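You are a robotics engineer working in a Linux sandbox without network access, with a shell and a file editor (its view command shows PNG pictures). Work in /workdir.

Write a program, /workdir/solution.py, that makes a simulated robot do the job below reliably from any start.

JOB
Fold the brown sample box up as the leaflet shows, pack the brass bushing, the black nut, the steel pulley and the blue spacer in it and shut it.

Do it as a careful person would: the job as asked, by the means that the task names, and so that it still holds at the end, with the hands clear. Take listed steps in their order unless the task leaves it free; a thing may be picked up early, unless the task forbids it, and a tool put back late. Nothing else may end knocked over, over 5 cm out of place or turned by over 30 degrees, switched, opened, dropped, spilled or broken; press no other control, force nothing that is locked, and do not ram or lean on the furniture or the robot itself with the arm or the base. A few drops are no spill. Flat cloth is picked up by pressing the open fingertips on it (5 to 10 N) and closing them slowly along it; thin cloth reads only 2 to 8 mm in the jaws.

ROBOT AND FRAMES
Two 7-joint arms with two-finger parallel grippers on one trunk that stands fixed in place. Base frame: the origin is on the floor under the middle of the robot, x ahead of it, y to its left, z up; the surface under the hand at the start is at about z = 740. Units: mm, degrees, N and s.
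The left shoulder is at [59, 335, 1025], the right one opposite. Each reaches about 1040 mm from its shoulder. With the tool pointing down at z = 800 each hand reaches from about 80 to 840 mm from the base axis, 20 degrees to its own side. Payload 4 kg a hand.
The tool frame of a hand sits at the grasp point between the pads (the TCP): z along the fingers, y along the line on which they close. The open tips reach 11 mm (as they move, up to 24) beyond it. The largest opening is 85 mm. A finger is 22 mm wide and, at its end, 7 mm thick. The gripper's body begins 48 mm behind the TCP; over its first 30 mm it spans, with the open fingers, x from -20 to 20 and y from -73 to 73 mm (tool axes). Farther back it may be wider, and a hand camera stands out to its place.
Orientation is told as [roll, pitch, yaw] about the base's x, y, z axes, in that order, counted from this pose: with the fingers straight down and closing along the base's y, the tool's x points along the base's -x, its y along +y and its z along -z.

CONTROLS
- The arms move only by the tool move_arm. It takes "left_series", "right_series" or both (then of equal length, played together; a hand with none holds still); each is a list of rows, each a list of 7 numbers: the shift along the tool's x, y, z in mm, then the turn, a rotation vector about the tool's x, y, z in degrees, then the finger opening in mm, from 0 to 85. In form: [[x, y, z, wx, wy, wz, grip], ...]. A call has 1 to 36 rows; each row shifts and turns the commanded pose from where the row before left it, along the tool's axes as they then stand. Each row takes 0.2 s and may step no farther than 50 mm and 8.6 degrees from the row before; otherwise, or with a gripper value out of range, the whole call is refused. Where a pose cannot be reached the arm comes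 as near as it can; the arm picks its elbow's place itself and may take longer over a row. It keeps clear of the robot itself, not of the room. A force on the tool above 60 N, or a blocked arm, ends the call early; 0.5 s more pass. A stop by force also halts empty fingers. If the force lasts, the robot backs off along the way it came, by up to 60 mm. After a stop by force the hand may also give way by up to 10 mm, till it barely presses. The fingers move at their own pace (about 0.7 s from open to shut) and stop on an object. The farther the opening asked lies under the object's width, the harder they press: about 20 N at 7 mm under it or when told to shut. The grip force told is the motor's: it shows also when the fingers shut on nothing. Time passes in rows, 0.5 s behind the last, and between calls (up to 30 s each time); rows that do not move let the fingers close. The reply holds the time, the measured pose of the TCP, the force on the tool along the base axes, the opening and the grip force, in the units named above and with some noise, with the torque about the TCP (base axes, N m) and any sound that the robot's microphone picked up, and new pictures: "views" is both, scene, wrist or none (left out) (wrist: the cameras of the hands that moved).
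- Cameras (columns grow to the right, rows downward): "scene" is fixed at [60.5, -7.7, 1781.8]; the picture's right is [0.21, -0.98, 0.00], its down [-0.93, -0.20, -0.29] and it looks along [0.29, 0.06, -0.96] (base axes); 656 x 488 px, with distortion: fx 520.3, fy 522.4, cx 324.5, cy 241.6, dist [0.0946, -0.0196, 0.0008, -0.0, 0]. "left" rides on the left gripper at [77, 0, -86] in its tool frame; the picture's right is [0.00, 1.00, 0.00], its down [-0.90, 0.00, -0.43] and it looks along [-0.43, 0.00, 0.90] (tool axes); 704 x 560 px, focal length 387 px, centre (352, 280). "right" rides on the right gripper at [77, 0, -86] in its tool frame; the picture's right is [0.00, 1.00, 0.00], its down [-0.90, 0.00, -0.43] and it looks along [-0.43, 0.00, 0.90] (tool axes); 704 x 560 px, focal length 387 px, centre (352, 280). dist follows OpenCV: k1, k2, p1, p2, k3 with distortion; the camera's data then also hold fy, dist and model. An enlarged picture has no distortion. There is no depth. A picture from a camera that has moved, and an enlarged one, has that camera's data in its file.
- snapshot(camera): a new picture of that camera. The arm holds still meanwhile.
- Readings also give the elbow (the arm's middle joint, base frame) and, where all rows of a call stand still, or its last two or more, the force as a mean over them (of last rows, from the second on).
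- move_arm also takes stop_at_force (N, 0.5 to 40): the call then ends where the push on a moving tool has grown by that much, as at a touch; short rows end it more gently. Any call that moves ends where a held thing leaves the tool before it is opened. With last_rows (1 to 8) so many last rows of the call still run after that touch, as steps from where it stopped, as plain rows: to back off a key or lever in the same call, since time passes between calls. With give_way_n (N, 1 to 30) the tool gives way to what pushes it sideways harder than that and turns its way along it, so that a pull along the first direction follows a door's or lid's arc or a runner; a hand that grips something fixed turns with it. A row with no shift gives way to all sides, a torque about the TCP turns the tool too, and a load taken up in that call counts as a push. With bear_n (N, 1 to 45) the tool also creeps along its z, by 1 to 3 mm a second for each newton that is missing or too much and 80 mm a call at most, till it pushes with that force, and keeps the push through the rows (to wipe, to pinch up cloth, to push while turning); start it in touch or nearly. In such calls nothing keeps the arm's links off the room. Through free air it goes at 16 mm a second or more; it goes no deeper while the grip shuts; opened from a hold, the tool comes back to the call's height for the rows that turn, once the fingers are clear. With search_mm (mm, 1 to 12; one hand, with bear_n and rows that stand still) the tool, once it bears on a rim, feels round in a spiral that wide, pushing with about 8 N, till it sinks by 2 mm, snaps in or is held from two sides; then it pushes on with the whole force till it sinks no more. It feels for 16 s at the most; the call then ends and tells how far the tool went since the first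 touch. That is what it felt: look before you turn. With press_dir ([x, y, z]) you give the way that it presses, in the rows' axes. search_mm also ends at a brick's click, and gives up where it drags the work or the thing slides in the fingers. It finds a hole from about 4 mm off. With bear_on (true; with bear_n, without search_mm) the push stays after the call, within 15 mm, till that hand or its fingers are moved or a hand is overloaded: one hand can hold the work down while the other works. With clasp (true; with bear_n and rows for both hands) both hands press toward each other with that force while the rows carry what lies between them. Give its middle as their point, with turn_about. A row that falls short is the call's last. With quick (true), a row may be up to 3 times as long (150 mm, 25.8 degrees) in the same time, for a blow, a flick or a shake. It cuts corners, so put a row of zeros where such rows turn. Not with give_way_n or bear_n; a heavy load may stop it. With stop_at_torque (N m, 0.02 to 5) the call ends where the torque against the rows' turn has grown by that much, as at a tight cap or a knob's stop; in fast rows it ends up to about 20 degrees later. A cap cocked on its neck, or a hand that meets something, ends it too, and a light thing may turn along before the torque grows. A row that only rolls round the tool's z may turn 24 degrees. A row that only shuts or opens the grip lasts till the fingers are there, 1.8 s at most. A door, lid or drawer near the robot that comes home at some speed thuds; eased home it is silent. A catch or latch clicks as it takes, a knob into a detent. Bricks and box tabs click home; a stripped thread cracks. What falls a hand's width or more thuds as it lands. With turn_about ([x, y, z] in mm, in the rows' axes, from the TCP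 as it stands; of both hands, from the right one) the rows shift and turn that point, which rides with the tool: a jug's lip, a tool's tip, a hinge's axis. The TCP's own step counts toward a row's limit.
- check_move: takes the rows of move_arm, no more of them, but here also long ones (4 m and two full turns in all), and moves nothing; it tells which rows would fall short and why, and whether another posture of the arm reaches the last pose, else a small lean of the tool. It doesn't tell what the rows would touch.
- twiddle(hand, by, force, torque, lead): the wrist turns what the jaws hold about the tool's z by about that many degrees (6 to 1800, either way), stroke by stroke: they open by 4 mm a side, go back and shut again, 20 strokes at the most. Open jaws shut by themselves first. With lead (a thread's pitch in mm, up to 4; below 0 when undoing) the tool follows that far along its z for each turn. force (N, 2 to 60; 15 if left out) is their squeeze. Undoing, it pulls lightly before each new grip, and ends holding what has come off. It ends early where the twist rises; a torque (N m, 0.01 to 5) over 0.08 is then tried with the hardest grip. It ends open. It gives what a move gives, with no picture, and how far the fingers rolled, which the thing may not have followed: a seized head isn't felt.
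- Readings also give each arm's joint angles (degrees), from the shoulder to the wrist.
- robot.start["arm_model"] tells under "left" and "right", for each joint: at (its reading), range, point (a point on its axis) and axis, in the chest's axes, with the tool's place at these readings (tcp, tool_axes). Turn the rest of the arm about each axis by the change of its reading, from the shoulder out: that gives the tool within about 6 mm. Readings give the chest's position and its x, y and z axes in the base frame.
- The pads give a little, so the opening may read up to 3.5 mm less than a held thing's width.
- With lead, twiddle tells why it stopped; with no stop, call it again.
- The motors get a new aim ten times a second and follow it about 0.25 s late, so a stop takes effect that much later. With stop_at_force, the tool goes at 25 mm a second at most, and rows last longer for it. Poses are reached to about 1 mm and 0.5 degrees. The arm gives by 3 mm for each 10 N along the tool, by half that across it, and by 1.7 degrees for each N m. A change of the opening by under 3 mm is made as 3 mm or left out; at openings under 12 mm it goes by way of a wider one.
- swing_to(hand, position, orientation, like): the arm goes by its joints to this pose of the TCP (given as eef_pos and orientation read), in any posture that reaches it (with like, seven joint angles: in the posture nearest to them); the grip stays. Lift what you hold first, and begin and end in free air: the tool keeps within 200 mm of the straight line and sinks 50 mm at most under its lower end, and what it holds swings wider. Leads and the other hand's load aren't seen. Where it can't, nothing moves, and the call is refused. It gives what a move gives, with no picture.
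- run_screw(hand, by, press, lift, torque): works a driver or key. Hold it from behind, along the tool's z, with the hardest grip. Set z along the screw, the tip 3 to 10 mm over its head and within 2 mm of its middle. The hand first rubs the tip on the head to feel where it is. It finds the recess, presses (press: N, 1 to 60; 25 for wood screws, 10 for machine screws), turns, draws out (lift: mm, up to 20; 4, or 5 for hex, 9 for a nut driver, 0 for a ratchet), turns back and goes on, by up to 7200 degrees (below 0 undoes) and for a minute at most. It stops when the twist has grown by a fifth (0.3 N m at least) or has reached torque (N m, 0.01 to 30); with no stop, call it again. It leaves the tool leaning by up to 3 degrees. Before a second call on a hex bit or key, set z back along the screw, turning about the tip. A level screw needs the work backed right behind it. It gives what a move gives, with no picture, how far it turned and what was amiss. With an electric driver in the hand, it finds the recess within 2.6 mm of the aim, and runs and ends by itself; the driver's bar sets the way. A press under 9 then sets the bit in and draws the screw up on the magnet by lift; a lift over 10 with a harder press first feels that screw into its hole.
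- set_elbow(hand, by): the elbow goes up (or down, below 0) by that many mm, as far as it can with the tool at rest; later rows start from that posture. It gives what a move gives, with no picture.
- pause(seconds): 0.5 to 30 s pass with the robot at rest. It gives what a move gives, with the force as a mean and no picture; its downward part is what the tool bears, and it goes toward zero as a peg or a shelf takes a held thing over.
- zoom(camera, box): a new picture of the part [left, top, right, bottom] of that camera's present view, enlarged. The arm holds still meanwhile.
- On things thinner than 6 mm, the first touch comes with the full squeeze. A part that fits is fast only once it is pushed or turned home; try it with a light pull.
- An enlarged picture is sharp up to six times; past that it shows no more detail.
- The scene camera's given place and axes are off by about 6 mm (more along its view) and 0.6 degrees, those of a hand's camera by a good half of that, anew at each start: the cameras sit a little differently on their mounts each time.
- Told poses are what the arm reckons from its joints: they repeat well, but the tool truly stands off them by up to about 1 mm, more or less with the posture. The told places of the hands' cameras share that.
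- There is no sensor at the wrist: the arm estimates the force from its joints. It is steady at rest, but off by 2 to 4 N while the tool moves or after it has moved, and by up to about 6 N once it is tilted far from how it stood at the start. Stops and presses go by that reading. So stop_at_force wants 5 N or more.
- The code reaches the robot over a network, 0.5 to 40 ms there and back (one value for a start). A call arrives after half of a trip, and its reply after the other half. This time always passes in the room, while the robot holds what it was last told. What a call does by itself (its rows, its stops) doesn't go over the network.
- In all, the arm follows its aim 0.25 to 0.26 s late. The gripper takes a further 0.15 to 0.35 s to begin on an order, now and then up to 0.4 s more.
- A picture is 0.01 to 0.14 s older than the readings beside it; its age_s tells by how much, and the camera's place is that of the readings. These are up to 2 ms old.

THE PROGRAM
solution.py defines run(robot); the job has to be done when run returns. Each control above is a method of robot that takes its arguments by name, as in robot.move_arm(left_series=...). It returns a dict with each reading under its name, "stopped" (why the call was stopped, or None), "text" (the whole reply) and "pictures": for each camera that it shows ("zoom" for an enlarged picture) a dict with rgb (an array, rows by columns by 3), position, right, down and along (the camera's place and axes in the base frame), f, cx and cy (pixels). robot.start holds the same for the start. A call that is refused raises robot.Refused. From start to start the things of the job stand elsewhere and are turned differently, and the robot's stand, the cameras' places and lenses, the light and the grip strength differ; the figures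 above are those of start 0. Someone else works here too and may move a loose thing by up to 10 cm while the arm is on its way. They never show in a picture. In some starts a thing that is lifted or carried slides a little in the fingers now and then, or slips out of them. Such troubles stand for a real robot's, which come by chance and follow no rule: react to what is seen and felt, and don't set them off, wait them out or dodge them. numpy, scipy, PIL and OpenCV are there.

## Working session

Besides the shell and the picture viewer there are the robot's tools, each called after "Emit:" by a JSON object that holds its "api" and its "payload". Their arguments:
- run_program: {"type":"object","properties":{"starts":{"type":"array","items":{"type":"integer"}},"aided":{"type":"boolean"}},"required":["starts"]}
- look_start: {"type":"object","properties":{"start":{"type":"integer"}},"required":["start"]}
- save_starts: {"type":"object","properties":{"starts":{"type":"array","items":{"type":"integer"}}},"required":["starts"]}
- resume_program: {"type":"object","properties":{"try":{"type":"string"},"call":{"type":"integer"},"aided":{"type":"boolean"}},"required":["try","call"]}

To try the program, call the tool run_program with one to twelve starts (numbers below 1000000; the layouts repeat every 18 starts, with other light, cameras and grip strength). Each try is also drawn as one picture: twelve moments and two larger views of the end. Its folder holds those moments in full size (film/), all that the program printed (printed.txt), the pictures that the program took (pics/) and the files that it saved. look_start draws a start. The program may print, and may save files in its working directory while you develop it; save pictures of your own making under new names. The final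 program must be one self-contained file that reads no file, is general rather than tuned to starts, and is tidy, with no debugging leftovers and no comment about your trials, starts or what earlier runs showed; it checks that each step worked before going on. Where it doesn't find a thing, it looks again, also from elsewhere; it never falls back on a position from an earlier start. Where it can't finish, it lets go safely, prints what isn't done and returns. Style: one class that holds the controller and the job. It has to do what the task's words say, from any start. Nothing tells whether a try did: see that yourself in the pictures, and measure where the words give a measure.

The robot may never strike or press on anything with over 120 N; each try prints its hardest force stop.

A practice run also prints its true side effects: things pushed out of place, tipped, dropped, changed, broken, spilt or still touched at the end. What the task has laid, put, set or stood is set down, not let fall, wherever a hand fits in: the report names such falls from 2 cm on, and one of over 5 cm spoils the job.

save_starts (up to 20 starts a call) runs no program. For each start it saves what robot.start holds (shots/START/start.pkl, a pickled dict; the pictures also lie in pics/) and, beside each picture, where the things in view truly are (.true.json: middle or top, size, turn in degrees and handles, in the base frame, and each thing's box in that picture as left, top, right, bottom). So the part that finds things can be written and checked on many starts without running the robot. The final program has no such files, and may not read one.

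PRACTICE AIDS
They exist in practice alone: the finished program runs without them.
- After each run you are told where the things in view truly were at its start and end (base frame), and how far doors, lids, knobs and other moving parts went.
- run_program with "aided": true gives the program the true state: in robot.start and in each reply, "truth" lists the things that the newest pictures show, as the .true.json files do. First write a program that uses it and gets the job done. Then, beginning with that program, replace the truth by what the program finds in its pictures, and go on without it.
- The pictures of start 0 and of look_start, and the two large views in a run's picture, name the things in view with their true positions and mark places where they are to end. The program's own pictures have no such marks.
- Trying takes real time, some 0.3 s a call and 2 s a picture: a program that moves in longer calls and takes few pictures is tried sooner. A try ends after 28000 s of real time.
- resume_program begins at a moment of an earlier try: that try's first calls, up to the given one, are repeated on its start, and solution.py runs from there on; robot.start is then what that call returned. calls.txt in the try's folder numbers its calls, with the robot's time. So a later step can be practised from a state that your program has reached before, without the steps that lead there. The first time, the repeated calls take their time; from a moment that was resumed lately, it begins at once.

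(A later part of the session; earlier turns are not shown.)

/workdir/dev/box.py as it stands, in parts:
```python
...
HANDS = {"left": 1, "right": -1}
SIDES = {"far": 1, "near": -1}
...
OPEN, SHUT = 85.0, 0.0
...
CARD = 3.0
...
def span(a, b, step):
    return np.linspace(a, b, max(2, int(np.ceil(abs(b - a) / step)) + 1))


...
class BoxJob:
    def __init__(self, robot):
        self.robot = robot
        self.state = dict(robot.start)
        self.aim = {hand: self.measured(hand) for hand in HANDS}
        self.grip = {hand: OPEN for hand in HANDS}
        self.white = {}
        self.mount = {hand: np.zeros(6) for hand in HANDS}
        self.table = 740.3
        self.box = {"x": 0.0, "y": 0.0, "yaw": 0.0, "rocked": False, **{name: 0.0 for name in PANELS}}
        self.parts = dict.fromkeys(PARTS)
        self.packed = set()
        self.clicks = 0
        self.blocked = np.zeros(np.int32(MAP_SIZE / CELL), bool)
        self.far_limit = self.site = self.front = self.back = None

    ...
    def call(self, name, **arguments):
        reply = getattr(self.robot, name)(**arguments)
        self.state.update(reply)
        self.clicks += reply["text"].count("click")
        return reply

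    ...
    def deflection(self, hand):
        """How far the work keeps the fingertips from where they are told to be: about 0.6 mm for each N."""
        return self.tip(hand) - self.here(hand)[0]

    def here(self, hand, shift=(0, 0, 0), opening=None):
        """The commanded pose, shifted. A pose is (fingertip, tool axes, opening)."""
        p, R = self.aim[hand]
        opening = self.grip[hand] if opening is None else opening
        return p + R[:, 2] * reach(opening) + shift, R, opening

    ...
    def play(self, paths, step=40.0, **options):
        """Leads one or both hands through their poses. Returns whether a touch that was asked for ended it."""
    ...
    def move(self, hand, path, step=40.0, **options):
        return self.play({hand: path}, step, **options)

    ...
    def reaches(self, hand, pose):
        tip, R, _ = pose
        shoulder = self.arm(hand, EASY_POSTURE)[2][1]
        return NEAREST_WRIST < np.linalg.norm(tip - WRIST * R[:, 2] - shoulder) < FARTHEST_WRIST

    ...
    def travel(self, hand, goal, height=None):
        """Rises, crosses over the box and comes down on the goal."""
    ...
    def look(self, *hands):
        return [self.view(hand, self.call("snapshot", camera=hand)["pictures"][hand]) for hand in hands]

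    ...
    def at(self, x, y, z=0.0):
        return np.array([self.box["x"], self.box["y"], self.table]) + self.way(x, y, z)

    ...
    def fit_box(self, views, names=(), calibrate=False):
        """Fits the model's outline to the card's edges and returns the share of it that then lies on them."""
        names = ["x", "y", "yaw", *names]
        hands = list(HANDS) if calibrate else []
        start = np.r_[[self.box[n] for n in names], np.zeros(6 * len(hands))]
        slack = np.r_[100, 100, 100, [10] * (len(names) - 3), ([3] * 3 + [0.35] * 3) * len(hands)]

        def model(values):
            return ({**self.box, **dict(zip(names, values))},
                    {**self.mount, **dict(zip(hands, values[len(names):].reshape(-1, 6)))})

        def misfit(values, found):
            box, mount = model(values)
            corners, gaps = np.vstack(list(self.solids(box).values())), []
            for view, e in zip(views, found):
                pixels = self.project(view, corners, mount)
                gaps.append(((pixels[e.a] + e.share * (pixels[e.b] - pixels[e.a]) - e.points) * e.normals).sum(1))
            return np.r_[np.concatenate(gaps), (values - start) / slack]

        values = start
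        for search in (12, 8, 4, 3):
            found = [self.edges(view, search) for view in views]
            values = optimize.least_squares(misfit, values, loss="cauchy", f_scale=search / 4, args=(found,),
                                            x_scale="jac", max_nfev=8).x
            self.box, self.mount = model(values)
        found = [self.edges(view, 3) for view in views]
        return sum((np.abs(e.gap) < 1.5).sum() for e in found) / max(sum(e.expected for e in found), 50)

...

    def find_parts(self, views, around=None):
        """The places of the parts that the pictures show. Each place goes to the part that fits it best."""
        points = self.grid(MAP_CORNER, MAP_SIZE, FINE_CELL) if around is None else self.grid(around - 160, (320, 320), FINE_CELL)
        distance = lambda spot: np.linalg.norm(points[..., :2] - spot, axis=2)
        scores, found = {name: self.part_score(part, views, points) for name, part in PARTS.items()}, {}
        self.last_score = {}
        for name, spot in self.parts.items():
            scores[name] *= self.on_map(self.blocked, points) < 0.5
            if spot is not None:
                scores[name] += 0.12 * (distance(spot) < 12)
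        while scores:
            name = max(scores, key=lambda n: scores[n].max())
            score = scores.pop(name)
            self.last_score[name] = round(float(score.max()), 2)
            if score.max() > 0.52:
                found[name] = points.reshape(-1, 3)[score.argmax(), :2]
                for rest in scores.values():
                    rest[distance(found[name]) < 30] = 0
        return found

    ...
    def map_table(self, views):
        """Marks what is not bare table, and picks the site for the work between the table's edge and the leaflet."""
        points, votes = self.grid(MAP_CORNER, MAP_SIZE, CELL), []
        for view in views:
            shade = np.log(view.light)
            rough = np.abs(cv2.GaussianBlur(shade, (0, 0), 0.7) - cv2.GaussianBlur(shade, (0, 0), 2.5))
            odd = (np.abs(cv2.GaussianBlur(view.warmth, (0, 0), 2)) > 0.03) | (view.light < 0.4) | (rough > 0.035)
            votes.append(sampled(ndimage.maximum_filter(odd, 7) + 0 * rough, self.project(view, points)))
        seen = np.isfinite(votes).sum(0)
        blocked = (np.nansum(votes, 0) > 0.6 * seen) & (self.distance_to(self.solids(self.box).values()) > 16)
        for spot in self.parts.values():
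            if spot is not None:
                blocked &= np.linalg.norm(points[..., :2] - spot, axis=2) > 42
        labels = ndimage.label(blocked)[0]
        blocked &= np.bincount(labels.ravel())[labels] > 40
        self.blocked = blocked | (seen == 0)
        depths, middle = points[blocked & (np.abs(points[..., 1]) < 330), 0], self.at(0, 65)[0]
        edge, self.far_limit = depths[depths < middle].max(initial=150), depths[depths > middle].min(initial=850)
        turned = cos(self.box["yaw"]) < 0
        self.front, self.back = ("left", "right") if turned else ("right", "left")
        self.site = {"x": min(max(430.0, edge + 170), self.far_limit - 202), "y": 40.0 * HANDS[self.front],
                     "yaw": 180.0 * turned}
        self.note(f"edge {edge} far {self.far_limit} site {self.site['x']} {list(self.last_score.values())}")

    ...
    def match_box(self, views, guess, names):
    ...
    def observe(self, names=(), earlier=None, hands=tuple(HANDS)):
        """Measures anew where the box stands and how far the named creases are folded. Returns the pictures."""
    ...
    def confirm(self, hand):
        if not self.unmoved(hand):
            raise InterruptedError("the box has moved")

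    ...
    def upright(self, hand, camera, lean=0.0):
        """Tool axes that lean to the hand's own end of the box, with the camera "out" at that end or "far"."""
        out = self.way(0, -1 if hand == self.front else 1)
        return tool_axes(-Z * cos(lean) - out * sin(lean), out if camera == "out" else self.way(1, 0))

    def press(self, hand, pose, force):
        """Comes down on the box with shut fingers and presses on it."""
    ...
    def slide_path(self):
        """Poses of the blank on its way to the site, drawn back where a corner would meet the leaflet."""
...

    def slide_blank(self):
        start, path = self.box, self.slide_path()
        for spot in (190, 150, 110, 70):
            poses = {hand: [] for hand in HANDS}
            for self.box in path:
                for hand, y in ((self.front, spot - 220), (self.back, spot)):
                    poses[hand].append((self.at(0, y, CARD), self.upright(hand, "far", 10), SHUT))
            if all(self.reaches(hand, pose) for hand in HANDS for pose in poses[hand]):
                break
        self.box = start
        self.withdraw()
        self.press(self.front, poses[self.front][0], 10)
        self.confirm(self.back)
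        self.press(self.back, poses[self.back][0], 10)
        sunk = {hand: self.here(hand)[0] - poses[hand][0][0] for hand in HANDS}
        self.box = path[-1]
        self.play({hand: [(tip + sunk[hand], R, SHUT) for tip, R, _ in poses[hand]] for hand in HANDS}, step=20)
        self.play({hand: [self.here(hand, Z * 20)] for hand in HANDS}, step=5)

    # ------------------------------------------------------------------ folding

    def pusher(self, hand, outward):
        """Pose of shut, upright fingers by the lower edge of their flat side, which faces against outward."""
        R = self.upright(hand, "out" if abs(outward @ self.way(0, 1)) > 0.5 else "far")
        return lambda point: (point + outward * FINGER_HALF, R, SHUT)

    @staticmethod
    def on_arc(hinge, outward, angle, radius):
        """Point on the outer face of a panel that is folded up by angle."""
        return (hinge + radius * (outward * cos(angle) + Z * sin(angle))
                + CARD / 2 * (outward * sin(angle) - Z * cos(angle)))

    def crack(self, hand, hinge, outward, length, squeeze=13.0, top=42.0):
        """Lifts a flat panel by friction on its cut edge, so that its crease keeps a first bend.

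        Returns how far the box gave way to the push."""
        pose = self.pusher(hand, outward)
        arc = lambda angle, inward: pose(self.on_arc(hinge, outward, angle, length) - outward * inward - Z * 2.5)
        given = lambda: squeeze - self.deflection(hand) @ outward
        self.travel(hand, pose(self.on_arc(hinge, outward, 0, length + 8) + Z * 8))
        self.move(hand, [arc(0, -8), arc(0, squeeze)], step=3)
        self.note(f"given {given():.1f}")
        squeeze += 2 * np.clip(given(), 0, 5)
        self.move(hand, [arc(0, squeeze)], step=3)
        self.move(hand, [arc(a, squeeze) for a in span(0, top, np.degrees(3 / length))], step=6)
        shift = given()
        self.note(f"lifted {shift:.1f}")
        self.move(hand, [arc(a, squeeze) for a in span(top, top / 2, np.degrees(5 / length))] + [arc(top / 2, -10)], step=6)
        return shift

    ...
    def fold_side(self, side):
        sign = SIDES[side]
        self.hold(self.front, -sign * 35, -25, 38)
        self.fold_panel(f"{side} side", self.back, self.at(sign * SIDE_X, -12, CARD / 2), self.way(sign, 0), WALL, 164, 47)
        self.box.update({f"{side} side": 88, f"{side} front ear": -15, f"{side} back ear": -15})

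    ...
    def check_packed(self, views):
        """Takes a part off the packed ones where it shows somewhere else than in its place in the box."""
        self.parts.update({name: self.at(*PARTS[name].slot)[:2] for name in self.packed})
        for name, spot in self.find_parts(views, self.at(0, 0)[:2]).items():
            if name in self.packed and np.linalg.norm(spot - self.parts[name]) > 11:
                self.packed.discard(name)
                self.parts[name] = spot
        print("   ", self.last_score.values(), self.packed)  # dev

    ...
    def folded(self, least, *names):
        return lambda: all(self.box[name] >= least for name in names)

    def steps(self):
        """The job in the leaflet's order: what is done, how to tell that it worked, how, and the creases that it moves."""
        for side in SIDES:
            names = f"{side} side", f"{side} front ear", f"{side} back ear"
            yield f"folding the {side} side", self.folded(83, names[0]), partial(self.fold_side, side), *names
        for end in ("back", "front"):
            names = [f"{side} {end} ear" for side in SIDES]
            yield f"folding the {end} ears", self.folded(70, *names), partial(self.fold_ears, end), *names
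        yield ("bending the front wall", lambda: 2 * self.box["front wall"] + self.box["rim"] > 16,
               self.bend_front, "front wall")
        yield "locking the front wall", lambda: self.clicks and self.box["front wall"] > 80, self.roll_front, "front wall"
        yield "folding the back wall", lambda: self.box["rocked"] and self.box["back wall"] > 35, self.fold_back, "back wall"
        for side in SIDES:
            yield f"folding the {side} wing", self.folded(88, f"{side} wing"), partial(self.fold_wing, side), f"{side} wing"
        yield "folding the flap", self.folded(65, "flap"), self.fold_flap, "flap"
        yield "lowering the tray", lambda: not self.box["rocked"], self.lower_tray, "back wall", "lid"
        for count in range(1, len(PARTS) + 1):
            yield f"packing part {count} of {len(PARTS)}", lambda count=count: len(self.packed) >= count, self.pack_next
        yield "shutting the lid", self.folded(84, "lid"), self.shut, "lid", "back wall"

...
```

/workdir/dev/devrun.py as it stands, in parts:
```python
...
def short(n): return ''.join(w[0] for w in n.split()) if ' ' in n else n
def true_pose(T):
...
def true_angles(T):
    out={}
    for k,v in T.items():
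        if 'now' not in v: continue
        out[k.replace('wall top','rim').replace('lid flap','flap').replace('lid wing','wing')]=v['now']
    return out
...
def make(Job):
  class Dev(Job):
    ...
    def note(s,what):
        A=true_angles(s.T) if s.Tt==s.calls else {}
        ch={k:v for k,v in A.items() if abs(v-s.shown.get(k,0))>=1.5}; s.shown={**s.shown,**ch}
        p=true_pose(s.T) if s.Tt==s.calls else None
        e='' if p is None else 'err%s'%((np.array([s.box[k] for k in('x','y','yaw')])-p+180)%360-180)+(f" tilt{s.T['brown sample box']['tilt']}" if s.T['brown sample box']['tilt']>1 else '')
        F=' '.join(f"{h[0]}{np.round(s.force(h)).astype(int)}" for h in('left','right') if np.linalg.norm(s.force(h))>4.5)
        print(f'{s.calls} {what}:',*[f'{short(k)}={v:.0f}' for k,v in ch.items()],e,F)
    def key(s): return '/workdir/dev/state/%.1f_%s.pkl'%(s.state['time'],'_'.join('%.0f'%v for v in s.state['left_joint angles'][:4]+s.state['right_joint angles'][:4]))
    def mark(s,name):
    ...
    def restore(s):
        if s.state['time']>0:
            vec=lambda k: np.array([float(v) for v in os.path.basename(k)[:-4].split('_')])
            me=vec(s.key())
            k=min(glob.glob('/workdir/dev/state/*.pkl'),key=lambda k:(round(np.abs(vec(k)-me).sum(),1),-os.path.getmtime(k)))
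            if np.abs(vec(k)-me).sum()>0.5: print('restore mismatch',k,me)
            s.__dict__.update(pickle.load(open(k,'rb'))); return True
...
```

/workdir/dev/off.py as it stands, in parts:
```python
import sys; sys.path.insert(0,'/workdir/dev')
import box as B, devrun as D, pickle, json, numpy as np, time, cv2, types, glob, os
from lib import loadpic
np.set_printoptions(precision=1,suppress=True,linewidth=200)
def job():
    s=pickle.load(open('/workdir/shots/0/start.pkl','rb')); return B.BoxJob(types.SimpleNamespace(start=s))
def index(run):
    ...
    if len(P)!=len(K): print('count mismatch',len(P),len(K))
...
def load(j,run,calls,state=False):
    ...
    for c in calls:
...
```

Emit:
{"api": "resume_program", "payload": {"try": "057_start9", "call": 114, "aided": true}}

```text
start 9: the program ran to its end; ended at 402 s after 95 calls; force stops 0; side effects: none; picture: runs/058_start9/film.png
truly, at the start (base frame, mm): brown sample box middle [495.0, 18.0, 741.0], turned 49.0 degrees; brass bushing middle [448.0, 400.0, 750.0], turned -80.0 degrees; brown sample box inside top [494.0, 19.0, 743.0], turned 49.0 degrees; black nut middle [613.0, 204.0, 748.0], turned 17.0 degrees; steel pulley middle [462.0, -340.0, 749.0], turned 170.0 degrees; blue spacer middle [394.0, -164.0, 749.0], turned 41.0 degrees; brown sample box right back ear middle [489.0, 164.0, 741.0], turned to 0.0 degrees (shut 90.0, open 0.0); brown sample box right lid wing middle [407.0, 221.0, 741.0], turned to 0.0 degrees (shut 90.0, open 0.0); brown sample box left front ear middle [503.0, -129.0, 741.0], turned to -0.0 degrees (shut 90.0, open 0.0); brown sample box right side middle [564.0, 98.0, 741.0], turned to -0.0 degrees (shut 90.0, open 0.0);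 brown sample box lid middle [347.0, 147.0, 741.0], turned to -0.0 degrees (shut 90.0, open 0.0); brown sample box inner wall middle [612.0, -84.0, 741.0], turned to 0.0 degrees (shut 90.0, open 0.0); brown sample box wall top middle [592.0, -66.0, 741.0], turned to -0.0 degrees (shut 90.0, open 0.0); brown sample box back wall middle [419.0, 84.0, 741.0], turned to -0.0 degrees (shut 90.0, open 0.0); brown sample box front wall middle [571.0, -48.0, 741.0], turned to -0.0 degrees (shut 90.0, open 0.0); brown sample box left side middle [426.0, -62.0, 741.0], turned to 0.0 degrees (shut 90.0, open 0.0)
truly, at the end (base frame, mm): brown sample box middle [491.0, -28.0, 742.0], turned 9.0 degrees; brass bushing middle [448.0, 400.0, 750.0], turned -80.0 degrees; brown sample box inside top [491.0, -26.0, 743.0], turned 9.0 degrees; black nut middle [667.0, 296.0, 748.0], turned 15.0 degrees; steel pulley middle [462.0, -340.0, 749.0], turned 170.0 degrees; blue spacer middle [383.0, -324.0, 749.0], turned 43.0 degrees; brown sample box lid flap middle [446.0, 256.0, 742.0], turned to 0.5 degrees (shut 90.0, open 0.0); brown sample box left front ear middle [403.0, -146.0, 742.0], turned to 0.0 degrees (shut 90.0, open 0.0); brown sample box wall top middle [512.0, -155.0, 742.0], turned to -0.0 degrees (shut 90.0, open 0.0); brown sample box front wall middle [507.0, -128.0, 742.0], turned to 0.1 degrees (shut 90.0, open 0.0); brown sample box inner wall middle [516.0, -181.0, 742.0], turned to -0.0 degrees (shut 90.0, open 0.0); brown sample box lid middle [460.0, 166.0, 741.0], turned to 0.0 degrees (shut 90.0, open 0.0); brown sample box left lid wing middle [366.0, 154.0, 742.0], turned to 0.7 degrees (shut 90.0, open 0.0); brown sample box right lid wing middle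 [554.0, 184.0, 742.0], turned to 0.3 degrees (shut 90.0, open 0.0); brown sample box left side middle [387.0, -45.0, 742.0], turned to 0.4 degrees (shut 90.0, open 0.0); brown sample box back wall middle [476.0, 72.0, 742.0], turned to -0.0 degrees (shut 90.0, open 0.0)
truly, parts that move: brown sample box right back ear turns from 90 (shut) to 0 (open) degrees: 0 at the start, 0 to 0.3 on the way, 0.3 at the end; brown sample box right lid wing turns from 90 (shut) to 0 (open) degrees: 0 at the start, 0 to 0.3 on the way, 0.3 at the end; brown sample box left front ear turns from 90 (shut) to 0 (open) degrees: -0 at the start, -0 to -0 on the way, 0 at the end; brown sample box right side turns from 90 (shut) to 0 (open) degrees: -0 at the start, -0 to 0.2 on the way, 0.2 at the end; brown sample box lid turns from 90 (shut) to 0 (open) degrees: -0 at the start, -0 to -0 on the way, 0 at the end; brown sample box inner wall turns from 90 (shut) to 0 (open) degrees: 0 at the start, 0 to 0 on the way, -0 at the end; brown sample box wall top turns from 90 (shut) to 0 (open) degrees: -0 at the start, -0 to -0 on the way, -0 at the end; brown sample box back wall turns from 90 (shut) to 0 (open) degrees: -0 at the start, -0 to -0 on the way, -0 at the end
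120 press 5.7 tip -1.0: err[ 1.  -0.6  0. ] r[-4 -1 10]
126 press 6.1 tip -1.0: err[ 0.8 -0.6 -0. ] l[-3  1 11] r[-3 -1 10]
127 end: err[ -2.   -2.  -14.8] l[-6  0 11] r[3 0 7]
134 seen 0.99 : err[ 0.8 -0.4  0.1] 
RESULT 0 10 0 far 2 [ 3.   1.6 -5.3]
140 press 10.3 tip -1.0: err[ 0.8 -0.6  0.1] r[-5 -3 20]
146 press 10.1 tip -1.2: err[ 0.8 -0.8 -0. ] l[-4  2 20] r[-4 -2 19]
147 end: err[ 0.  -1.4 18.7] l[ 8  3 16] r[-8 -5 19]
154 seen 0.99 : err[ 1.3 -0.4  0.2] 
RESULT 10 20 0 far 2 [1.4 1.  1.5]
159 press 4.3 tip -0.9: err[ 1.3 -0.4  0.2] r[-2 -2  8]
164 press 4.3 tip -1.1: err[ 1.1 -0.4  0.2] l[-2  0  9] r[-2 -2 10]
165 end: err[ -0.7  -1.4 -15.4] l[-4  0  8] r[ 2 -1  5]
172 seen 0.99 : err[ 1.  -0.7  0.3] 
RESULT 10 10 0 out 2 [ 1.8  0.8 -4.7]
177 press 4.3 tip -0.7: err[ 1.1 -0.8  0.1] r[-2 -3  9]
183 press 5.8 tip -0.9: err[ 1.1 -0.8  0. ] l[-2  0 10] r[-2 -3 10]
184 end: err[ 3.5  0.  12.1] l[ 4  3 10] r[-2 -2  9]
191 seen 0.99 : err[ 0.9 -0.7 -0.2] 
RESULT 0 10 40 far 2 [-3.3 -0.6  8.3]
196 press 4.3 tip -0.7: err[ 1.  -0.7 -0.2] r[-3 -1 10]
201 press 4.3 tip -0.8: err[ 0.8 -0.7 -0.2] l[-1  2  6] r[-3 -1 10]
202 end: err[ -1.6  -1.1 -13.5] l[-5  0  8] r[2 0 6]
209 seen 0.99 : err[ 0.9 -0.7 -0.3] 
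RESULT 10 10 0 far 5 [ 2.5  0.5 -6.8]
```

```bash
cd /workdir; cat > solution.py <<'E'
import sys; sys.path.insert(0,'/workdir/dev')
import box, devrun, numpy as np
from box import *
def run(robot):
    s=devrun.make(box.BoxJob)(robot); s.restore()
    sign=-1
    for ys,force,key,by in (((-30,190),4,'yaw',20),((-150,285),10,'yaw',20),((-150,285),4,'yaw',20),((-100,250),7,'yaw',20),((-30,190),4,'x',40),((-30,190),15,'x',40)):
        start=dict(s.box); path=[{**start,key:start[key]+sign*a} for a in span(0,by,by/8)]
        poses={h:[] for h in HANDS}
        for s.box in path:
            for h,y in zip((s.front,s.back),ys):
                R=s.upright(h,'far',10)
                poses[h].append((s.at(0,y,CARD),R,0))
        s.box=start
        s.press(s.front,poses[s.front][0],force); s.press(s.back,poses[s.back][0],force)
        sunk={h:s.here(h)[0]-poses[h][0][0] for h in HANDS}
        s.box=path[-1]
        s.play({h:[(t+sunk[h],R,o) for t,R,o in poses[h]] for h in HANDS},step=20)
        s.note('end')
        s.play({h:[s.here(h,Z*20)] for h in HANDS},step=5)
        s.observe()
        print('RESULT',ys,force,key,np.array([s.box[k]-start[k] for k in('x','y','yaw')]))
        sign=-sign
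E
```

```text
(no output)
```

Emit:
{"api": "resume_program", "payload": {"try": "057_start9", "call": 114, "aided": true}}

```text
start 9: the program ran to its end; ended at 406 s after 110 calls; force stops 0; side effects: none; picture: runs/059_start9/film.png
truly, at the start (base frame, mm): brown sample box middle [495.0, 18.0, 741.0], turned 49.0 degrees; brass bushing middle [448.0, 400.0, 750.0], turned -80.0 degrees; brown sample box inside top [494.0, 19.0, 743.0], turned 49.0 degrees; black nut middle [613.0, 204.0, 748.0], turned 17.0 degrees; steel pulley middle [462.0, -340.0, 749.0], turned 170.0 degrees; blue spacer middle [394.0, -164.0, 749.0], turned 41.0 degrees; brown sample box right back ear middle [489.0, 164.0, 741.0], turned to 0.0 degrees (shut 90.0, open 0.0); brown sample box right lid wing middle [407.0, 221.0, 741.0], turned to 0.0 degrees (shut 90.0, open 0.0); brown sample box left front ear middle [503.0, -129.0, 741.0], turned to -0.0 degrees (shut 90.0, open 0.0); brown sample box right side middle [564.0, 98.0, 741.0], turned to -0.0 degrees (shut 90.0, open 0.0); brown sample box lid middle [347.0, 147.0, 741.0], turned to -0.0 degrees (shut 90.0, open 0.0); brown sample box inner wall middle [612.0, -84.0, 741.0], turned to 0.0 degrees (shut 90.0, open 0.0); brown sample box wall top middle [592.0, -66.0, 741.0], turned to -0.0 degrees (shut 90.0, open 0.0); brown sample box back wall middle [419.0, 84.0, 741.0], turned to -0.0 degrees (shut 90.0, open 0.0); brown sample box front wall middle [571.0, -48.0, 741.0], turned to -0.0 degrees (shut 90.0, open 0.0); brown sample box left side middle [426.0, -62.0, 741.0], turned to 0.0 degrees (shut 90.0, open 0.0)
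truly, at the end (base frame, mm): brown sample box middle [487.0, -31.0, 741.0], turned 29.0 degrees; brass bushing middle [448.0, 400.0, 750.0], turned -80.0 degrees; brown sample box inside top [487.0, -29.0, 743.0], turned 29.0 degrees; black nut middle [667.0, 296.0, 748.0], turned 15.0 degrees; steel pulley middle [462.0, -340.0, 749.0], turned 170.0 degrees; blue spacer middle [383.0, -324.0, 749.0], turned 43.0 degrees; brown sample box left front ear middle [446.0, -172.0, 742.0], turned to 0.1 degrees (shut 90.0, open 0.0); brown sample box lid flap middle [347.0, 219.0, 742.0], turned to 0.2 degrees (shut 90.0, open 0.0); brown sample box right lid wing middle [473.0, 190.0, 742.0], turned to 0.3 degrees (shut 90.0, open 0.0); brown sample box left side middle [395.0, -83.0, 742.0], turned to 0.2 degrees (shut 90.0, open 0.0); brown sample box lid middle [391.0, 140.0, 741.0], turned to -0.0 degrees (shut 90.0, open 0.0); brown sample box front wall middle [537.0, -119.0, 742.0], turned to 0.0 degrees (shut 90.0, open 0.0); brown sample box wall top middle [550.0, -143.0, 742.0], turned to 0.2 degrees (shut 90.0, open 0.0); brown sample box inner wall middle [563.0, -166.0, 742.0], turned to 0.1 degrees (shut 90.0, open 0.0); brown sample box right back ear middle [530.0, 108.0, 742.0], turned to 0.2 degrees (shut 90.0, open 0.0); brown sample box left lid wing middle [307.0, 96.0, 742.0], turned to 0.5 degrees (shut 90.0, open 0.0)
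truly, parts that move: brown sample box right back ear turns from 90 (shut) to 0 (open) degrees: 0 at the start, 0 to 0.2 on the way, 0.2 at the end; brown sample box right lid wing turns from 90 (shut) to 0 (open) degrees: 0 at the start, 0 to 0.3 on the way, 0.3 at the end; brown sample box left front ear turns from 90 (shut) to 0 (open) degrees: -0 at the start, -0 to 0.1 on the way, 0.1 at the end; brown sample box right side turns from 90 (shut) to 0 (open) degrees: -0 at the start, -0 to 0.2 on the way, 0.2 at the end; brown sample box lid turns from 90 (shut) to 0 (open) degrees: -0 at the start, -0 to -0 on the way, -0 at the end; brown sample box inner wall turns from 90 (shut) to 0 (open) degrees: 0 at the start, 0 to 0.2 on the way, 0.1 at the end; brown sample box wall top turns from 90 (shut) to 0 (open) degrees: -0 at the start, -0.1 to 0.2 on the way, 0.2 at the end; brown sample box back wall turns from 90 (shut) to 0 (open) degrees: -0 at the start, -0 to -0 on the way, 0 at the end
119 press 1.7 tip -0.4: err[ 0.8 -0.6 -0. ] 
124 press 1.7 tip -0.3: err[ 0.8 -0.6 -0. ] 
125 end: err[  0.8  -1.2 -15.8] 
132 seen 0.99 : err[ 1.  -0.6  0. ] 
RESULT (-30, 190) 4 yaw [ 0.1  0.6 -4.1]
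138 press 5.8 tip -0.8: err[ 1.  -0.6  0. ] r[-4 -3 12]
143 press 4.3 tip -0.8: err[ 0.9 -0.4 -0.1] l[0 0 8] r[-4 -3 12]
144 end: err[-0.8 -0.4  6.2] l[3 2 8] r[-5 -3 10]
151 seen 0.99 : err[ 1.  -0.7  0. ] 
RESULT (-150, 285) 10 yaw [ 1.6 -0.4 14.1]
156 press 1.7 tip -0.5: err[ 0.8 -0.6  0. ] 
161 press 1.7 tip -0.4: err[ 0.9 -0.8  0. ] 
162 end: err[  8.2   0.7 -10.3] 
169 seen 1.00 : err[ 1.  -0.5  0.2] 
RESULT (-150, 285) 4 yaw [-7.4 -1.3 -9.8]
174 press 3.0 tip -0.5: err[ 0.7 -0.7 -0. ] r[-2 -1  7]
179 press 3.0 tip -0.7: err[ 0.7 -0.8  0.1] l[0 1 5] r[-2 -1  7]
180 end: err[-1.3 -1.1  6.9] l[2 2 7] r[-4 -4  8]
187 seen 1.00 : err[ 1.  -0.3 -0.1] 
RESULT (-100, 250) 7 yaw [ 2.2  0.7 13.1]
192 press 1.7 tip -0.4: err[ 0.9 -0.4 -0.1] r[-1 -1  5]
197 press 1.7 tip -0.4: err[ 0.7 -0.4 -0.1] r[-1 -1  6]
198 end: err[-16.5  -1.   -0.3] l[3 0 4]
205 seen 0.99 : err[ 1.2 -0.6 -0.3] 
RESULT (-30, 190) 4 x [-23.2   0.4   0.4]
211 press 8.2 tip -0.9: err[ 1.1 -0.5 -0.2] r[-4 -2 16]
216 press 6.5 tip -1.0: err[ 1.1 -0.5 -0.2] l[-3  2 15] r[-3 -2 16]
217 end: err[13.1 -1.1 -0. ] l[-6  1 13] r[-6 -1 16]
224 seen 0.99 : err[ 1.5 -0.2  0. ] 
RESULT (-30, 190) 15 x [28.6  0.7 -0.1]
```

```bash
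cd /workdir; grep -A12 -h "bending the front" runs/057_start8/printed.txt runs/057_start13/printed.txt runs/05[0-4]*/printed.txt | grep -v "press\|confirm\|swing" | cut -c1-150 | grep "bending\|squeeze\|lifted\|seen.*fw" 
```

```text
== bending the front wall @175 t=413
186 squeeze 4.6: err[-0.2 -0.2  0. ] l[-2  6  6] r[-2 -4 18]
196 seen 0.99 fw:3/0: iw=-2 rim=7 err[ 0.4  0.4 -0. ] 
== bending the front wall @196 t=474
207 squeeze 5.2: err[ 0.4  0.1 -0. ] l[0 7 5] r[-3 -3 18]
217 seen 0.99 fw:10/9: iw=1 rim=14 fw=9 err[ 0.8 -0.  -0.1] 
246 seen 0.99 fw:90/89: lfe=90 err[ 0.1  0.2 -0.3] 
== bending the front wall @215 t=470
225 squeeze 5.3: err[ 0.4 -0.1  0.1] l[0 9 8] r[-2 -1 18]
235 seen 0.96 fw:4/0: iw=-2 rim=9 err[ 0.7  0.3 -0.3] 
== bending the front wall @235 t=530
246 squeeze 5.5: err[ 0.2 -0.  -0.2] l[0 8 8] r[-2 -2 18]
256 seen 0.97 fw:13/10: iw=1 rim=14 fw=10 err[ 0.8  0.4 -0.3] 
== bending the front wall @210 t=457
223 lifted: iw=-2 rim=5 err[-0.9  0.7  0.3] l[-4  4 21]
231 seen 0.76 fw:1/0: err[-0.1  1.7  0.2] 
== bending the front wall @231 t=513
243 lifted: iw=12 rim=23 fw=24 err[-1.1  0.8  0.2] l[-2  3 16]
251 seen 0.75 fw:14/10: iw=1 rim=9 fw=10 err[-0.2  2.2  0.1] 
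283 seen 0.88 fw:51/52: iw=63 rim=54 err[-0.5  1.7 -0. ] 
== bending the front wall @210 t=457
== bending the front wall @255 t=521
```

```bash
cd /workdir/dev; python - <<'E'
s=open('box.py').read()
old='''            values = optimize.least_squares(misfit, values, loss="cauchy", f_scale=search / 4, args=(found,),
                                            x_scale="jac", max_nfev=8).x
'''
new='''            values = optimize.least_squares(misfit, values, bounds=(values - 15, values + 15), loss="cauchy",
                                            f_scale=search / 4, args=(found,), x_scale="jac", max_nfev=8).x
'''
assert old in s; s=s.replace(old,new)
old=s[s.index('    def slide_blank(self):'):s.index('    # ------------------------------------------------------------------ folding')]
new='''    def slide_blank(self):
        """Drags the blank with a fingertip on each end. The fingers slip on the card, so they go a third farther."""
        start, path = self.box, self.slide_path()
        ends = {self.front: (-110, -70, -30)[2 * (self.box["front wall"] + self.box["rim"] > 5):], self.back: (245, 200, 150, 110)}
        poses = {}
        for hand, spots in ends.items():
            for y in spots:
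                poses[hand] = []
                for box in path:
                    self.box = {**box, **{key: start[key] + (box[key] - start[key]) * 4 / 3 for key in self.site}}
                    poses[hand].append((self.at(0, y, CARD), self.upright(hand, "far", 10), SHUT))
                if all(self.reaches(hand, pose) and pose[0][0] > self.edge + 20 for pose in poses[hand]):
                    break
        self.box = start
        self.withdraw()
        self.press(self.front, poses[self.front][0], 10)
        self.confirm(self.back)
        self.press(self.back, poses[self.back][0], 10)
        sunk = {hand: self.here(hand)[0] - poses[hand][0][0] for hand in HANDS}
        self.box = path[-1]
        self.play({hand: [(tip + sunk[hand], R, SHUT) for tip, R, _ in poses[hand]] for hand in HANDS}, step=20)
        self.play({hand: [self.here(hand, Z * 20)] for hand in HANDS}, step=5)

'''
s=s.replace(old,new)
s=s.replace("self.far_limit = self.site = self.front = self.back = None","self.edge = self.far_limit = self.site = self.front = self.back = None")
s=s.replace("edge, self.far_limit = depths[","self.edge, self.far_limit = depths[").replace("max(430.0, edge + 170)","max(430.0, self.edge + 170)").replace('f"edge {edge} far','f"edge {self.edge} far')
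s=s.replace("def find_parts(self, views, around=None):","def find_parts(self, views, around=None, least=0.52):").replace("if score.max() > 0.52:","if score.max() > least:")
s=s.replace("self.find_parts(views, self.at(0, 0)[:2]).items()","self.find_parts(views, self.at(0, 0)[:2], 0.7).items()")
old='''            yield f"folding the {end} ears", self.folded(70, *names), partial(self.fold_ears, end), *names
'''
new='''            yield f"folding the {end} ears", self.folded(70, *names, *sides), partial(self.fold_ears, end), *names
'''
assert old in s; s=s.replace(old,new)
s=s.replace('''        for side in SIDES:
            names = f"{side} side", f"{side} front ear"''','''        sides = [f"{side} side" for side in SIDES]
        for side in SIDES:
            names = f"{side} side", f"{side} front ear"''')
s=s.replace('''self.folded(84, "lid"), self.shut''','''self.folded(80, "lid", "back wall", "front wall", *sides), self.shut''')
open('box.py','w').write(s)
E
cat > /workdir/solution.py <<'E'
import sys; sys.path.insert(0,'/workdir/dev')
import box, devrun, numpy as np
from box import *
class J(box.BoxJob):
    def crack(self, hand, hinge, outward, length, squeeze=13.0, top=42.0):
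        pose = self.pusher(hand, outward)
        arc = lambda angle, inward: pose(self.on_arc(hinge, outward, angle, length) - outward * inward - Z * 2.5)
        given = lambda: squeeze - self.deflection(hand) @ outward
        self.travel(hand, pose(self.on_arc(hinge, outward, 0, length + 8) + Z * 8))
        self.move(hand, [arc(0, -8), arc(0, squeeze)], step=3)
        self.note(f"given {given():.1f}")
        squeeze += 2 * np.clip(given(), 0, 5)
        self.move(hand, [arc(0, squeeze)], step=3)
        for k,a in enumerate(span(0, top, np.degrees(3 / length))):
            try: self.move(hand, [arc(a, squeeze)], step=6)
            except InterruptedError: print(self.state['text'])
            if k in (0,2,3,5): self.call('snapshot',camera='scene')
            if k==2: self.call('snapshot',camera='right')
            self.note(f"a {a:.0f} {self.deflection('left')} {self.deflection('right')} {self.state['left_elbow']} {self.state['right_elbow']}")
        raise RuntimeError('x')
    def let_go(self): pass
    def withdraw(self,*a): pass
def run(robot):
    s=devrun.make(J)(robot); s.restore(); s.edge=196
    try: s.fold_side('near')
    except RuntimeError: pass
E
cd /workdir/dev; cat > t13.py <<'E'
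from off import *
j=job()
for run,cs in (('057_start2',(137,138)),('057_start2',(293,294)),('057_start2',(389,390)),('057_start13',None)):
    run='/workdir/runs/'+run; I=index(run); K=sorted(I)
    pairs=[cs] if cs else [(a,a+1) for a in K if a+1 in I and a>20]
    for cs in pairs:
        V,T=load(j,run,cs,True); A=D.true_angles(T); t0=time.time(); j.note=lambda w:0; j.compare=lambda *a:0
        sh,b=j.match_box(V,dict(j.box),[]); p=D.true_pose(T)
        print(cs,round(sh,2),None if p is None else (np.array([b[k] for k in('x','y','yaw')])-p+180)%360-180,{D.short(k):round(float(v)) for k,v in b.items() if v and k not in('x','y','yaw')},round(time.time()-t0,1))
E
python t13.py
```

```text
(137, 138) 0.99 [ 0.7  0.9 -0.3] {'fs': 90, 'ffe': -30, 'fbe': -31} 0.3
(293, 294) 0.98 [ 1.   1.1 -0.1] {'fs': 37, 'ffe': 86, 'fbe': 92, 'ns': 86, 'nfe': 97, 'nbe': 90} 0.4
(389, 390) 0.98 None {'rocked': 1, 'fw': 89, 'rim': 99, 'iw': 91, 'bw': 43, 'fs': 34, 'ffe': 112, 'fbe': -268, 'ns': 91, 'nfe': 97, 'nbe': 89} 0.4
(36, 37) 1.0 [ 0.4  0.1 -0.1] {} 0.3
(55, 56) 0.99 [ 0.5  0.2 -0.1] {} 0.3
(74, 75) 0.99 [ 0.4  0.3 -0.1] {} 0.3
(93, 94) 0.99 [0.6 0.7 0.1] {} 0.3
(117, 118) 0.99 [ 0.5  0.6 -0.3] {} 0.3
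(141, 142) 0.99 [ 0.6  0.3 -0.2] {'fs': 91, 'ffe': -33, 'fbe': -33} 0.3
(165, 166) 0.99 [ 0.5  0.5 -0.1] {'fs': 91, 'ffe': -33, 'fbe': -33, 'ns': 90, 'nfe': -27, 'nbe': -27} 0.4
(189, 190) 0.98 [ 0.6  0.2 -0.3] {'fs': 86, 'ffe': -33, 'fbe': 96, 'ns': 85, 'nfe': -27, 'nbe': 96} 0.4
(214, 215) 0.98 [ 0.7  0.1 -0.1] {'fs': 86, 'ffe': 94, 'fbe': 96, 'ns': 87, 'nfe': 97, 'nbe': 95} 0.3
(234, 235) 0.97 [ 0.7  0.3 -0.3] {'fw': 1, 'rim': 4, 'iw': 1, 'fs': 86, 'ffe': 94, 'fbe': 96, 'ns': 87, 'nfe': 98, 'nbe': 96} 0.4
(255, 256) 0.97 [ 0.8  0.4 -0.3] {'fw': 13, 'rim': 8, 'iw': -1, 'fs': 86, 'ffe': 92, 'fbe': 99, 'ns': 87, 'nfe': 99, 'nbe': 96} 0.5
(274, 275) 0.97 [ 0.7  0.  -0.1] {'fw': 13, 'rim': 7, 'iw': 0, 'fs': 86, 'ffe': 91, 'fbe': 99, 'ns': 87, 'nfe': 98, 'nbe': 97} 0.5
(305, 306) 0.98 [ 0.2  0.2 -0.1] {'fw': 90, 'rim': 102, 'iw': 88, 'fs': 91, 'ffe': 91, 'fbe': 100, 'ns': 91, 'nfe': 98, 'nbe': 98} 0.5
(330, 331) 0.98 None {'rocked': 1, 'fw': 90, 'rim': 95, 'iw': 107, 'bw': 42, 'fs': 91, 'ffe': 91, 'fbe': 99, 'ns': 90, 'nfe': 98, 'nbe': 97} 0.5
(355, 356) 0.99 None {'rocked': 1, 'fw': 94, 'rim': 100, 'iw': 86, 'bw': 42, 'fs': 91, 'ffe': 84, 'fbe': 84, 'ns': 90, 'nfe': 98, 'nbe': 97} 0.4
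(379, 380) 0.98 None {'rocked': 1, 'fw': 94, 'rim': 100, 'iw': 87, 'bw': 42, 'fs': 91, 'ffe': 84, 'fbe': 80, 'ns': 90, 'nfe': 98, 'nbe': 98, 'nw': 94} 0.5
(405, 406) 0.95 None {'rocked': 1, 'fw': 94, 'rim': 100, 'iw': 87, 'bw': 42, 'flap': 79, 'fs': 91, 'ffe': 85, 'fbe': 79, 'ns': 90, 'nfe': 98, 'nbe': 96, 'nw': 94} 0.5
(416, 417) 0.98 [ 0.8  0.2 -0.4] {'fw': 95, 'rim': 101, 'iw': 86, 'bw': 44, 'flap': 84, 'fs': 91, 'ffe': 85, 'fbe': 83, 'ns': 90, 'nfe': 98, 'nbe': 97, 'nw': 94} 0.5
(440, 441) 0.98 [ 0.7 -0.1 -0.5] {'fw': 95, 'rim': -1262, 'iw': 721, 'bw': 45, 'lid': -1, 'flap': 85, 'fs': 91, 'ffe': 86, 'fbe': 91, 'ns': 90, 'nfe': 96, 'nbe': 60, 'nw': 94} 0.5
(464, 465) 0.95 [ 1.1 -0.2 -0.5] {'fw': 95, 'rim': -1261, 'iw': 719, 'bw': 44, 'lid': 0, 'flap': 84, 'fs': 91, 'ffe': 86, 'fbe': 87, 'ns': 90, 'nfe': 96, 'nbe': 90, 'nw': 94} 0.5
(490, 491) 0.88 [ 1.1  0.3 -0.4] {'fw': 95, 'rim': -1121, 'iw': 814, 'bw': 45, 'lid': -2, 'flap': 85, 'fs': 91, 'ffe': 86, 'fbe': 90, 'ns': 90, 'nfe': 96, 'nbe': 62, 'nw': 94} 0.6
(516, 517) 0.98 [ 0.9  0.4 -0.4] {'fw': 95, 'rim': -1193, 'iw': 879, 'bw': 45, 'lid': -2, 'flap': 85, 'fs': 91, 'ffe': 113, 'fbe': 94, 'ns': 90, 'nfe': 96, 'nbe': 15, 'nw': 95} 0.5
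(541, 542) 0.92 [ 0.7  0.  -0.4] {'fw': 91, 'rim': -1208, 'iw': 899, 'bw': 88, 'lid': 89, 'flap': 88, 'fs': 91, 'ffe': 113, 'fbe': 92, 'ns': 90, 'nfe': 96, 'nbe': 15, 'nw': 91} 0.6
```

Emit:
{"api": "resume_program", "payload": {"try": "057_start2", "call": 138, "aided": true}}

```text
start 2: the program ran to its end; ended at 296 s after 29 calls; force stops 0; side effects: sample box is still touched; sample box right side is still touched; picture: runs/060_start2/film.png
truly, at the start (base frame, mm): brown sample box middle [401.0, -33.0, 741.0], turned 172.0 degrees; brass bushing middle [296.0, 250.0, 750.0], turned -139.0 degrees; brown sample box inside top [401.0, -34.0, 743.0], turned 172.0 degrees; black nut middle [458.0, 258.0, 748.0], turned -18.0 degrees; steel pulley middle [514.0, -327.0, 749.0], turned 147.0 degrees; blue spacer middle [470.0, -452.0, 749.0], turned -40.0 degrees; brown sample box left lid wing middle [469.0, -243.0, 741.0], turned to 0.0 degrees (shut 90.0, open 0.0); brown sample box lid flap middle [362.0, -317.0, 741.0], turned to 0.0 degrees (shut 90.0, open 0.0); brown sample box left back ear middle [492.0, -146.0, 741.0], turned to 0.0 degrees (shut 90.0, open 0.0); leaflet middle [656.0, 48.0, 873.0], turned -89.0 degrees; brown sample box inner wall middle [423.0, 121.0, 741.0], turned to 0.0 degrees (shut 90.0, open 0.0); brown sample box wall top middle [419.0, 94.0, 741.0], turned to -0.0 degrees (shut 90.0, open 0.0); brown sample box lid middle [375.0, -227.0, 741.0], turned to 0.0 degrees (shut 90.0, open 0.0); brown sample box front wall middle [415.0, 67.0, 741.0], turned to -0.0 degrees (shut 90.0, open 0.0); brown sample box left front ear middle [520.0, 54.0, 741.0], turned to -0.0 degrees (shut 90.0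, open 0.0); brown sample box right front ear middle [311.0, 83.0, 741.0], turned to -0.0 degrees (shut 90.0, open 0.0)
truly, at the end (base frame, mm): brown sample box middle [365.0, 32.0, 741.0], turned 178.0 degrees; brass bushing middle [329.0, 325.0, 750.0], turned -138.0 degrees; brown sample box inside top [365.0, 30.0, 743.0], turned 178.0 degrees; black nut middle [457.0, 324.0, 748.0], turned -17.0 degrees; steel pulley middle [520.0, -336.0, 749.0], turned 147.0 degrees; blue spacer middle [470.0, -452.0, 749.0], turned -40.0 degrees; brown sample box right side middle [266.0, 35.0, 757.0], turned to 41.4 degrees (shut 90.0, open 0.0); brown sample box left side middle [447.0, 29.0, 766.0], turned to 90.2 degrees (shut 90.0, open 0.0); brown sample box front wall middle [369.0, 132.0, 742.0], turned to 0.0 degrees (shut 90.0, open 0.0); brown sample box left front ear middle [465.0, 127.0, 766.0], turned to -30.0 degrees (shut 90.0, open 0.0); brown sample box right front ear middle [270.0, 138.0, 757.0], turned to 0.0 degrees (shut 90.0, open 0.0); brown sample box wall top middle [370.0, 160.0, 742.0], turned to -0.0 degrees (shut 90.0, open 0.0); brown sample box right back ear middle [262.0, -65.0, 757.0], turned to 0.3 degrees (shut 90.0, open 0.0); brown sample box back wall middle [362.0, -69.0, 741.0], turned to 0.1 degrees (shut 90.0, open 0.0); brown sample box left back ear middle [457.0, -68.0, 765.0], turned to -30.0 degrees (shut 90.0, open 0.0); brown sample box inner wall middle [371.0, 187.0, 742.0], turned to -0.0 degrees (shut 90.0, open 0.0)
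truly, parts that move: brown sample box left lid wing turns from 90 (shut) to 0 (open) degrees: 0 at the start, 0 to 0.5 on the way, 0.4 at the end; brown sample box lid flap turns from 90 (shut) to 0 (open) degrees: 0 at the start, 0 to 0.4 on the way, 0.4 at the end; brown sample box left back ear turns from 90 (shut) to 0 (open) degrees: 0 at the start, -61.1 to 0.2 on the way, -30 at the end; brown sample box inner wall turns from 90 (shut) to 0 (open) degrees: 0 at the start, 0 to 0 on the way, -0 at the end; brown sample box wall top turns from 90 (shut) to 0 (open) degrees: -0 at the start, -0 to -0 on the way, -0 at the end; brown sample box lid turns from 90 (shut) to 0 (open) degrees: 0 at the start, 0 to 0 on the way, -0 at the end; brown sample box front wall turns from 90 (shut) to 0 (open) degrees: -0 at the start, -0 to 0.1 on the way, 0 at the end; brown sample box left front ear turns from 90 (shut) to 0 (open) degrees: -0 at the start, -61.2 to -0 on the way, -30 at the end
143 press 16.5 tip -1.6: lbe=-30 err[ 0.6  1.  -0.4] l[-6  4 34]
144 confirm 0.99 0.4: err[ 1.   1.  -0.4] l[-6  4 34]
  !swing 146 right sag 0 dev [44.9 76.4 14.7] err 0.7 t 7.3 [ 41.4  32.4 -39.6 107.1  26.3  50.2 -96.4]
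148 given 3.9: err[-4.   1.6 -0. ] l[ 0  3 31] r[-17  -1   6]
151 a 0 [ 7.5 -0.9 14.8] [-13.1   0.3   1.9] [327.2, 271.0, 1344.8] [273.0, -129.1, 1327.0]: err[-7.4  1.6 -0.2] l[ 4  2 31] r[-20  -1  10]
152 a 4 [ 9.3 -0.5 15. ] [-10.5  -0.5  -1.1] [327.2, 271.0, 1344.8] [274.0, -130.0, 1327.1]: err[-10.2   2.2  -0.5] l[ 5  3 29] r[-16   2  -1]
155 a 7 [ 9.4 -0.5 15. ] [-10.5  -0.7  -1.9] [327.2, 271.0, 1344.8] [274.2, -132.0, 1328.0]: rs=3 err[-10.4   2.2  -0.3] l[ 5  2 29] r[-15   2  -1]
157 a 10 [ 9.5 -0.5 15. ] [-10.8  -0.7  -2.2] [327.2, 271.0, 1344.8] [273.9, -133.2, 1329.1]: rs=6 err[-10.4   2.2  -0.3] l[ 5  2 29] r[-15   1   0]
158 a 14 [ 9.5 -0.6 15. ] [-10.7  -0.9  -2.1] [327.2, 271.0, 1344.8] [274.1, -135.0, 1330.1]: rs=9 err[-10.4   2.2  -0.3] l[ 5  2 29] r[-17   0   0]
160 a 18 [ 9.6 -0.6 15. ] [-10.7  -0.8  -2.5] [326.8, 272.0, 1345.1] [274.1, -137.0, 1331.0]: rs=12 err[-10.4   2.2  -0.3] l[ 5  2 29] r[-17  -1  -1]
161 a 21 [ 9.7 -0.6 15. ] [-10.7  -0.8  -2.3] [326.8, 272.0, 1345.1] [274.1, -138.9, 1332.9]: rs=16 err[-10.6   2.2  -0.3] l[ 5  2 29] r[-17   0   0]
162 a 24 [ 9.8 -0.6 15. ] [-11.2  -0.9  -2.2] [326.8, 272.0, 1345.1] [274.0, -142.0, 1333.9]: rs=20 err[-10.8   2.2  -0.3] l[ 6  2 29] r[-17   0   0]
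163 a 28 [ 9.9 -0.6 15. ] [-11.1  -0.9  -1.5] [326.8, 272.0, 1345.1] [273.0, -144.0, 1335.9]: rs=24 err[-10.8   2.2  -0.3] l[ 6  2 29] r[-17  -3   2]
164 a 32 [ 9.9 -0.9 14.9] [-11.   -1.1  -1.1] [326.8, 272.0, 1345.1] [272.9, -146.0, 1338.1]: rs=28 err[-10.8   2.2  -0.3] l[ 6  2 29] r[-18  -4   2]
165 a 35 [ 9.8 -0.9 14.9] [-10.6  -0.8  -0. ] [326.8, 272.0, 1345.1] [273.2, -148.8, 1338.8]: rs=33 err[-11.    2.2  -0.5] l[ 6  2 29] r[-16  -3   3]
166 a 38 [ 9.9 -0.9 14.9] [-9.8 -0.7  1.1] [326.8, 272.0, 1345.1] [273.0, -151.1, 1341.0]: rs=37 err[-11.    2.2  -0.5] l[ 6  2 29] r[-16  -2   5]
167 a 42 [ 9.9 -0.9 14.9] [-9.8 -0.7  1.4] [326.8, 272.0, 1345.1] [273.2, -152.9, 1342.0]: rs=41 err[-11.    2.2  -0.5] l[ 6  2 29] r[-15  -3   9]
```

```bash
cd /workdir; ls runs/060_start2/pics/*.png | tail -7; python - <<'E'
import cv2,glob,numpy as np
fs=sorted(glob.glob('/workdir/runs/060_start2/pics/*.png'))[-5:]
a=cv2.resize(cv2.imread(fs[-1])[180:420,160:480],(960,720),interpolation=cv2.INTER_CUBIC); b=cv2.resize(cv2.imread([f for f in fs if 'right' in f][0]),(905,720))
cv2.imwrite('/workdir/pics/a.png',np.hstack([a,b]))
E
```

```text
runs/060_start2/pics/169_right.png
runs/060_start2/pics/175_right.png
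runs/060_start2/pics/183_scene.png
runs/060_start2/pics/186_scene.png
runs/060_start2/pics/187_right.png
runs/060_start2/pics/189_scene.png
runs/060_start2/pics/192_scene.png
```

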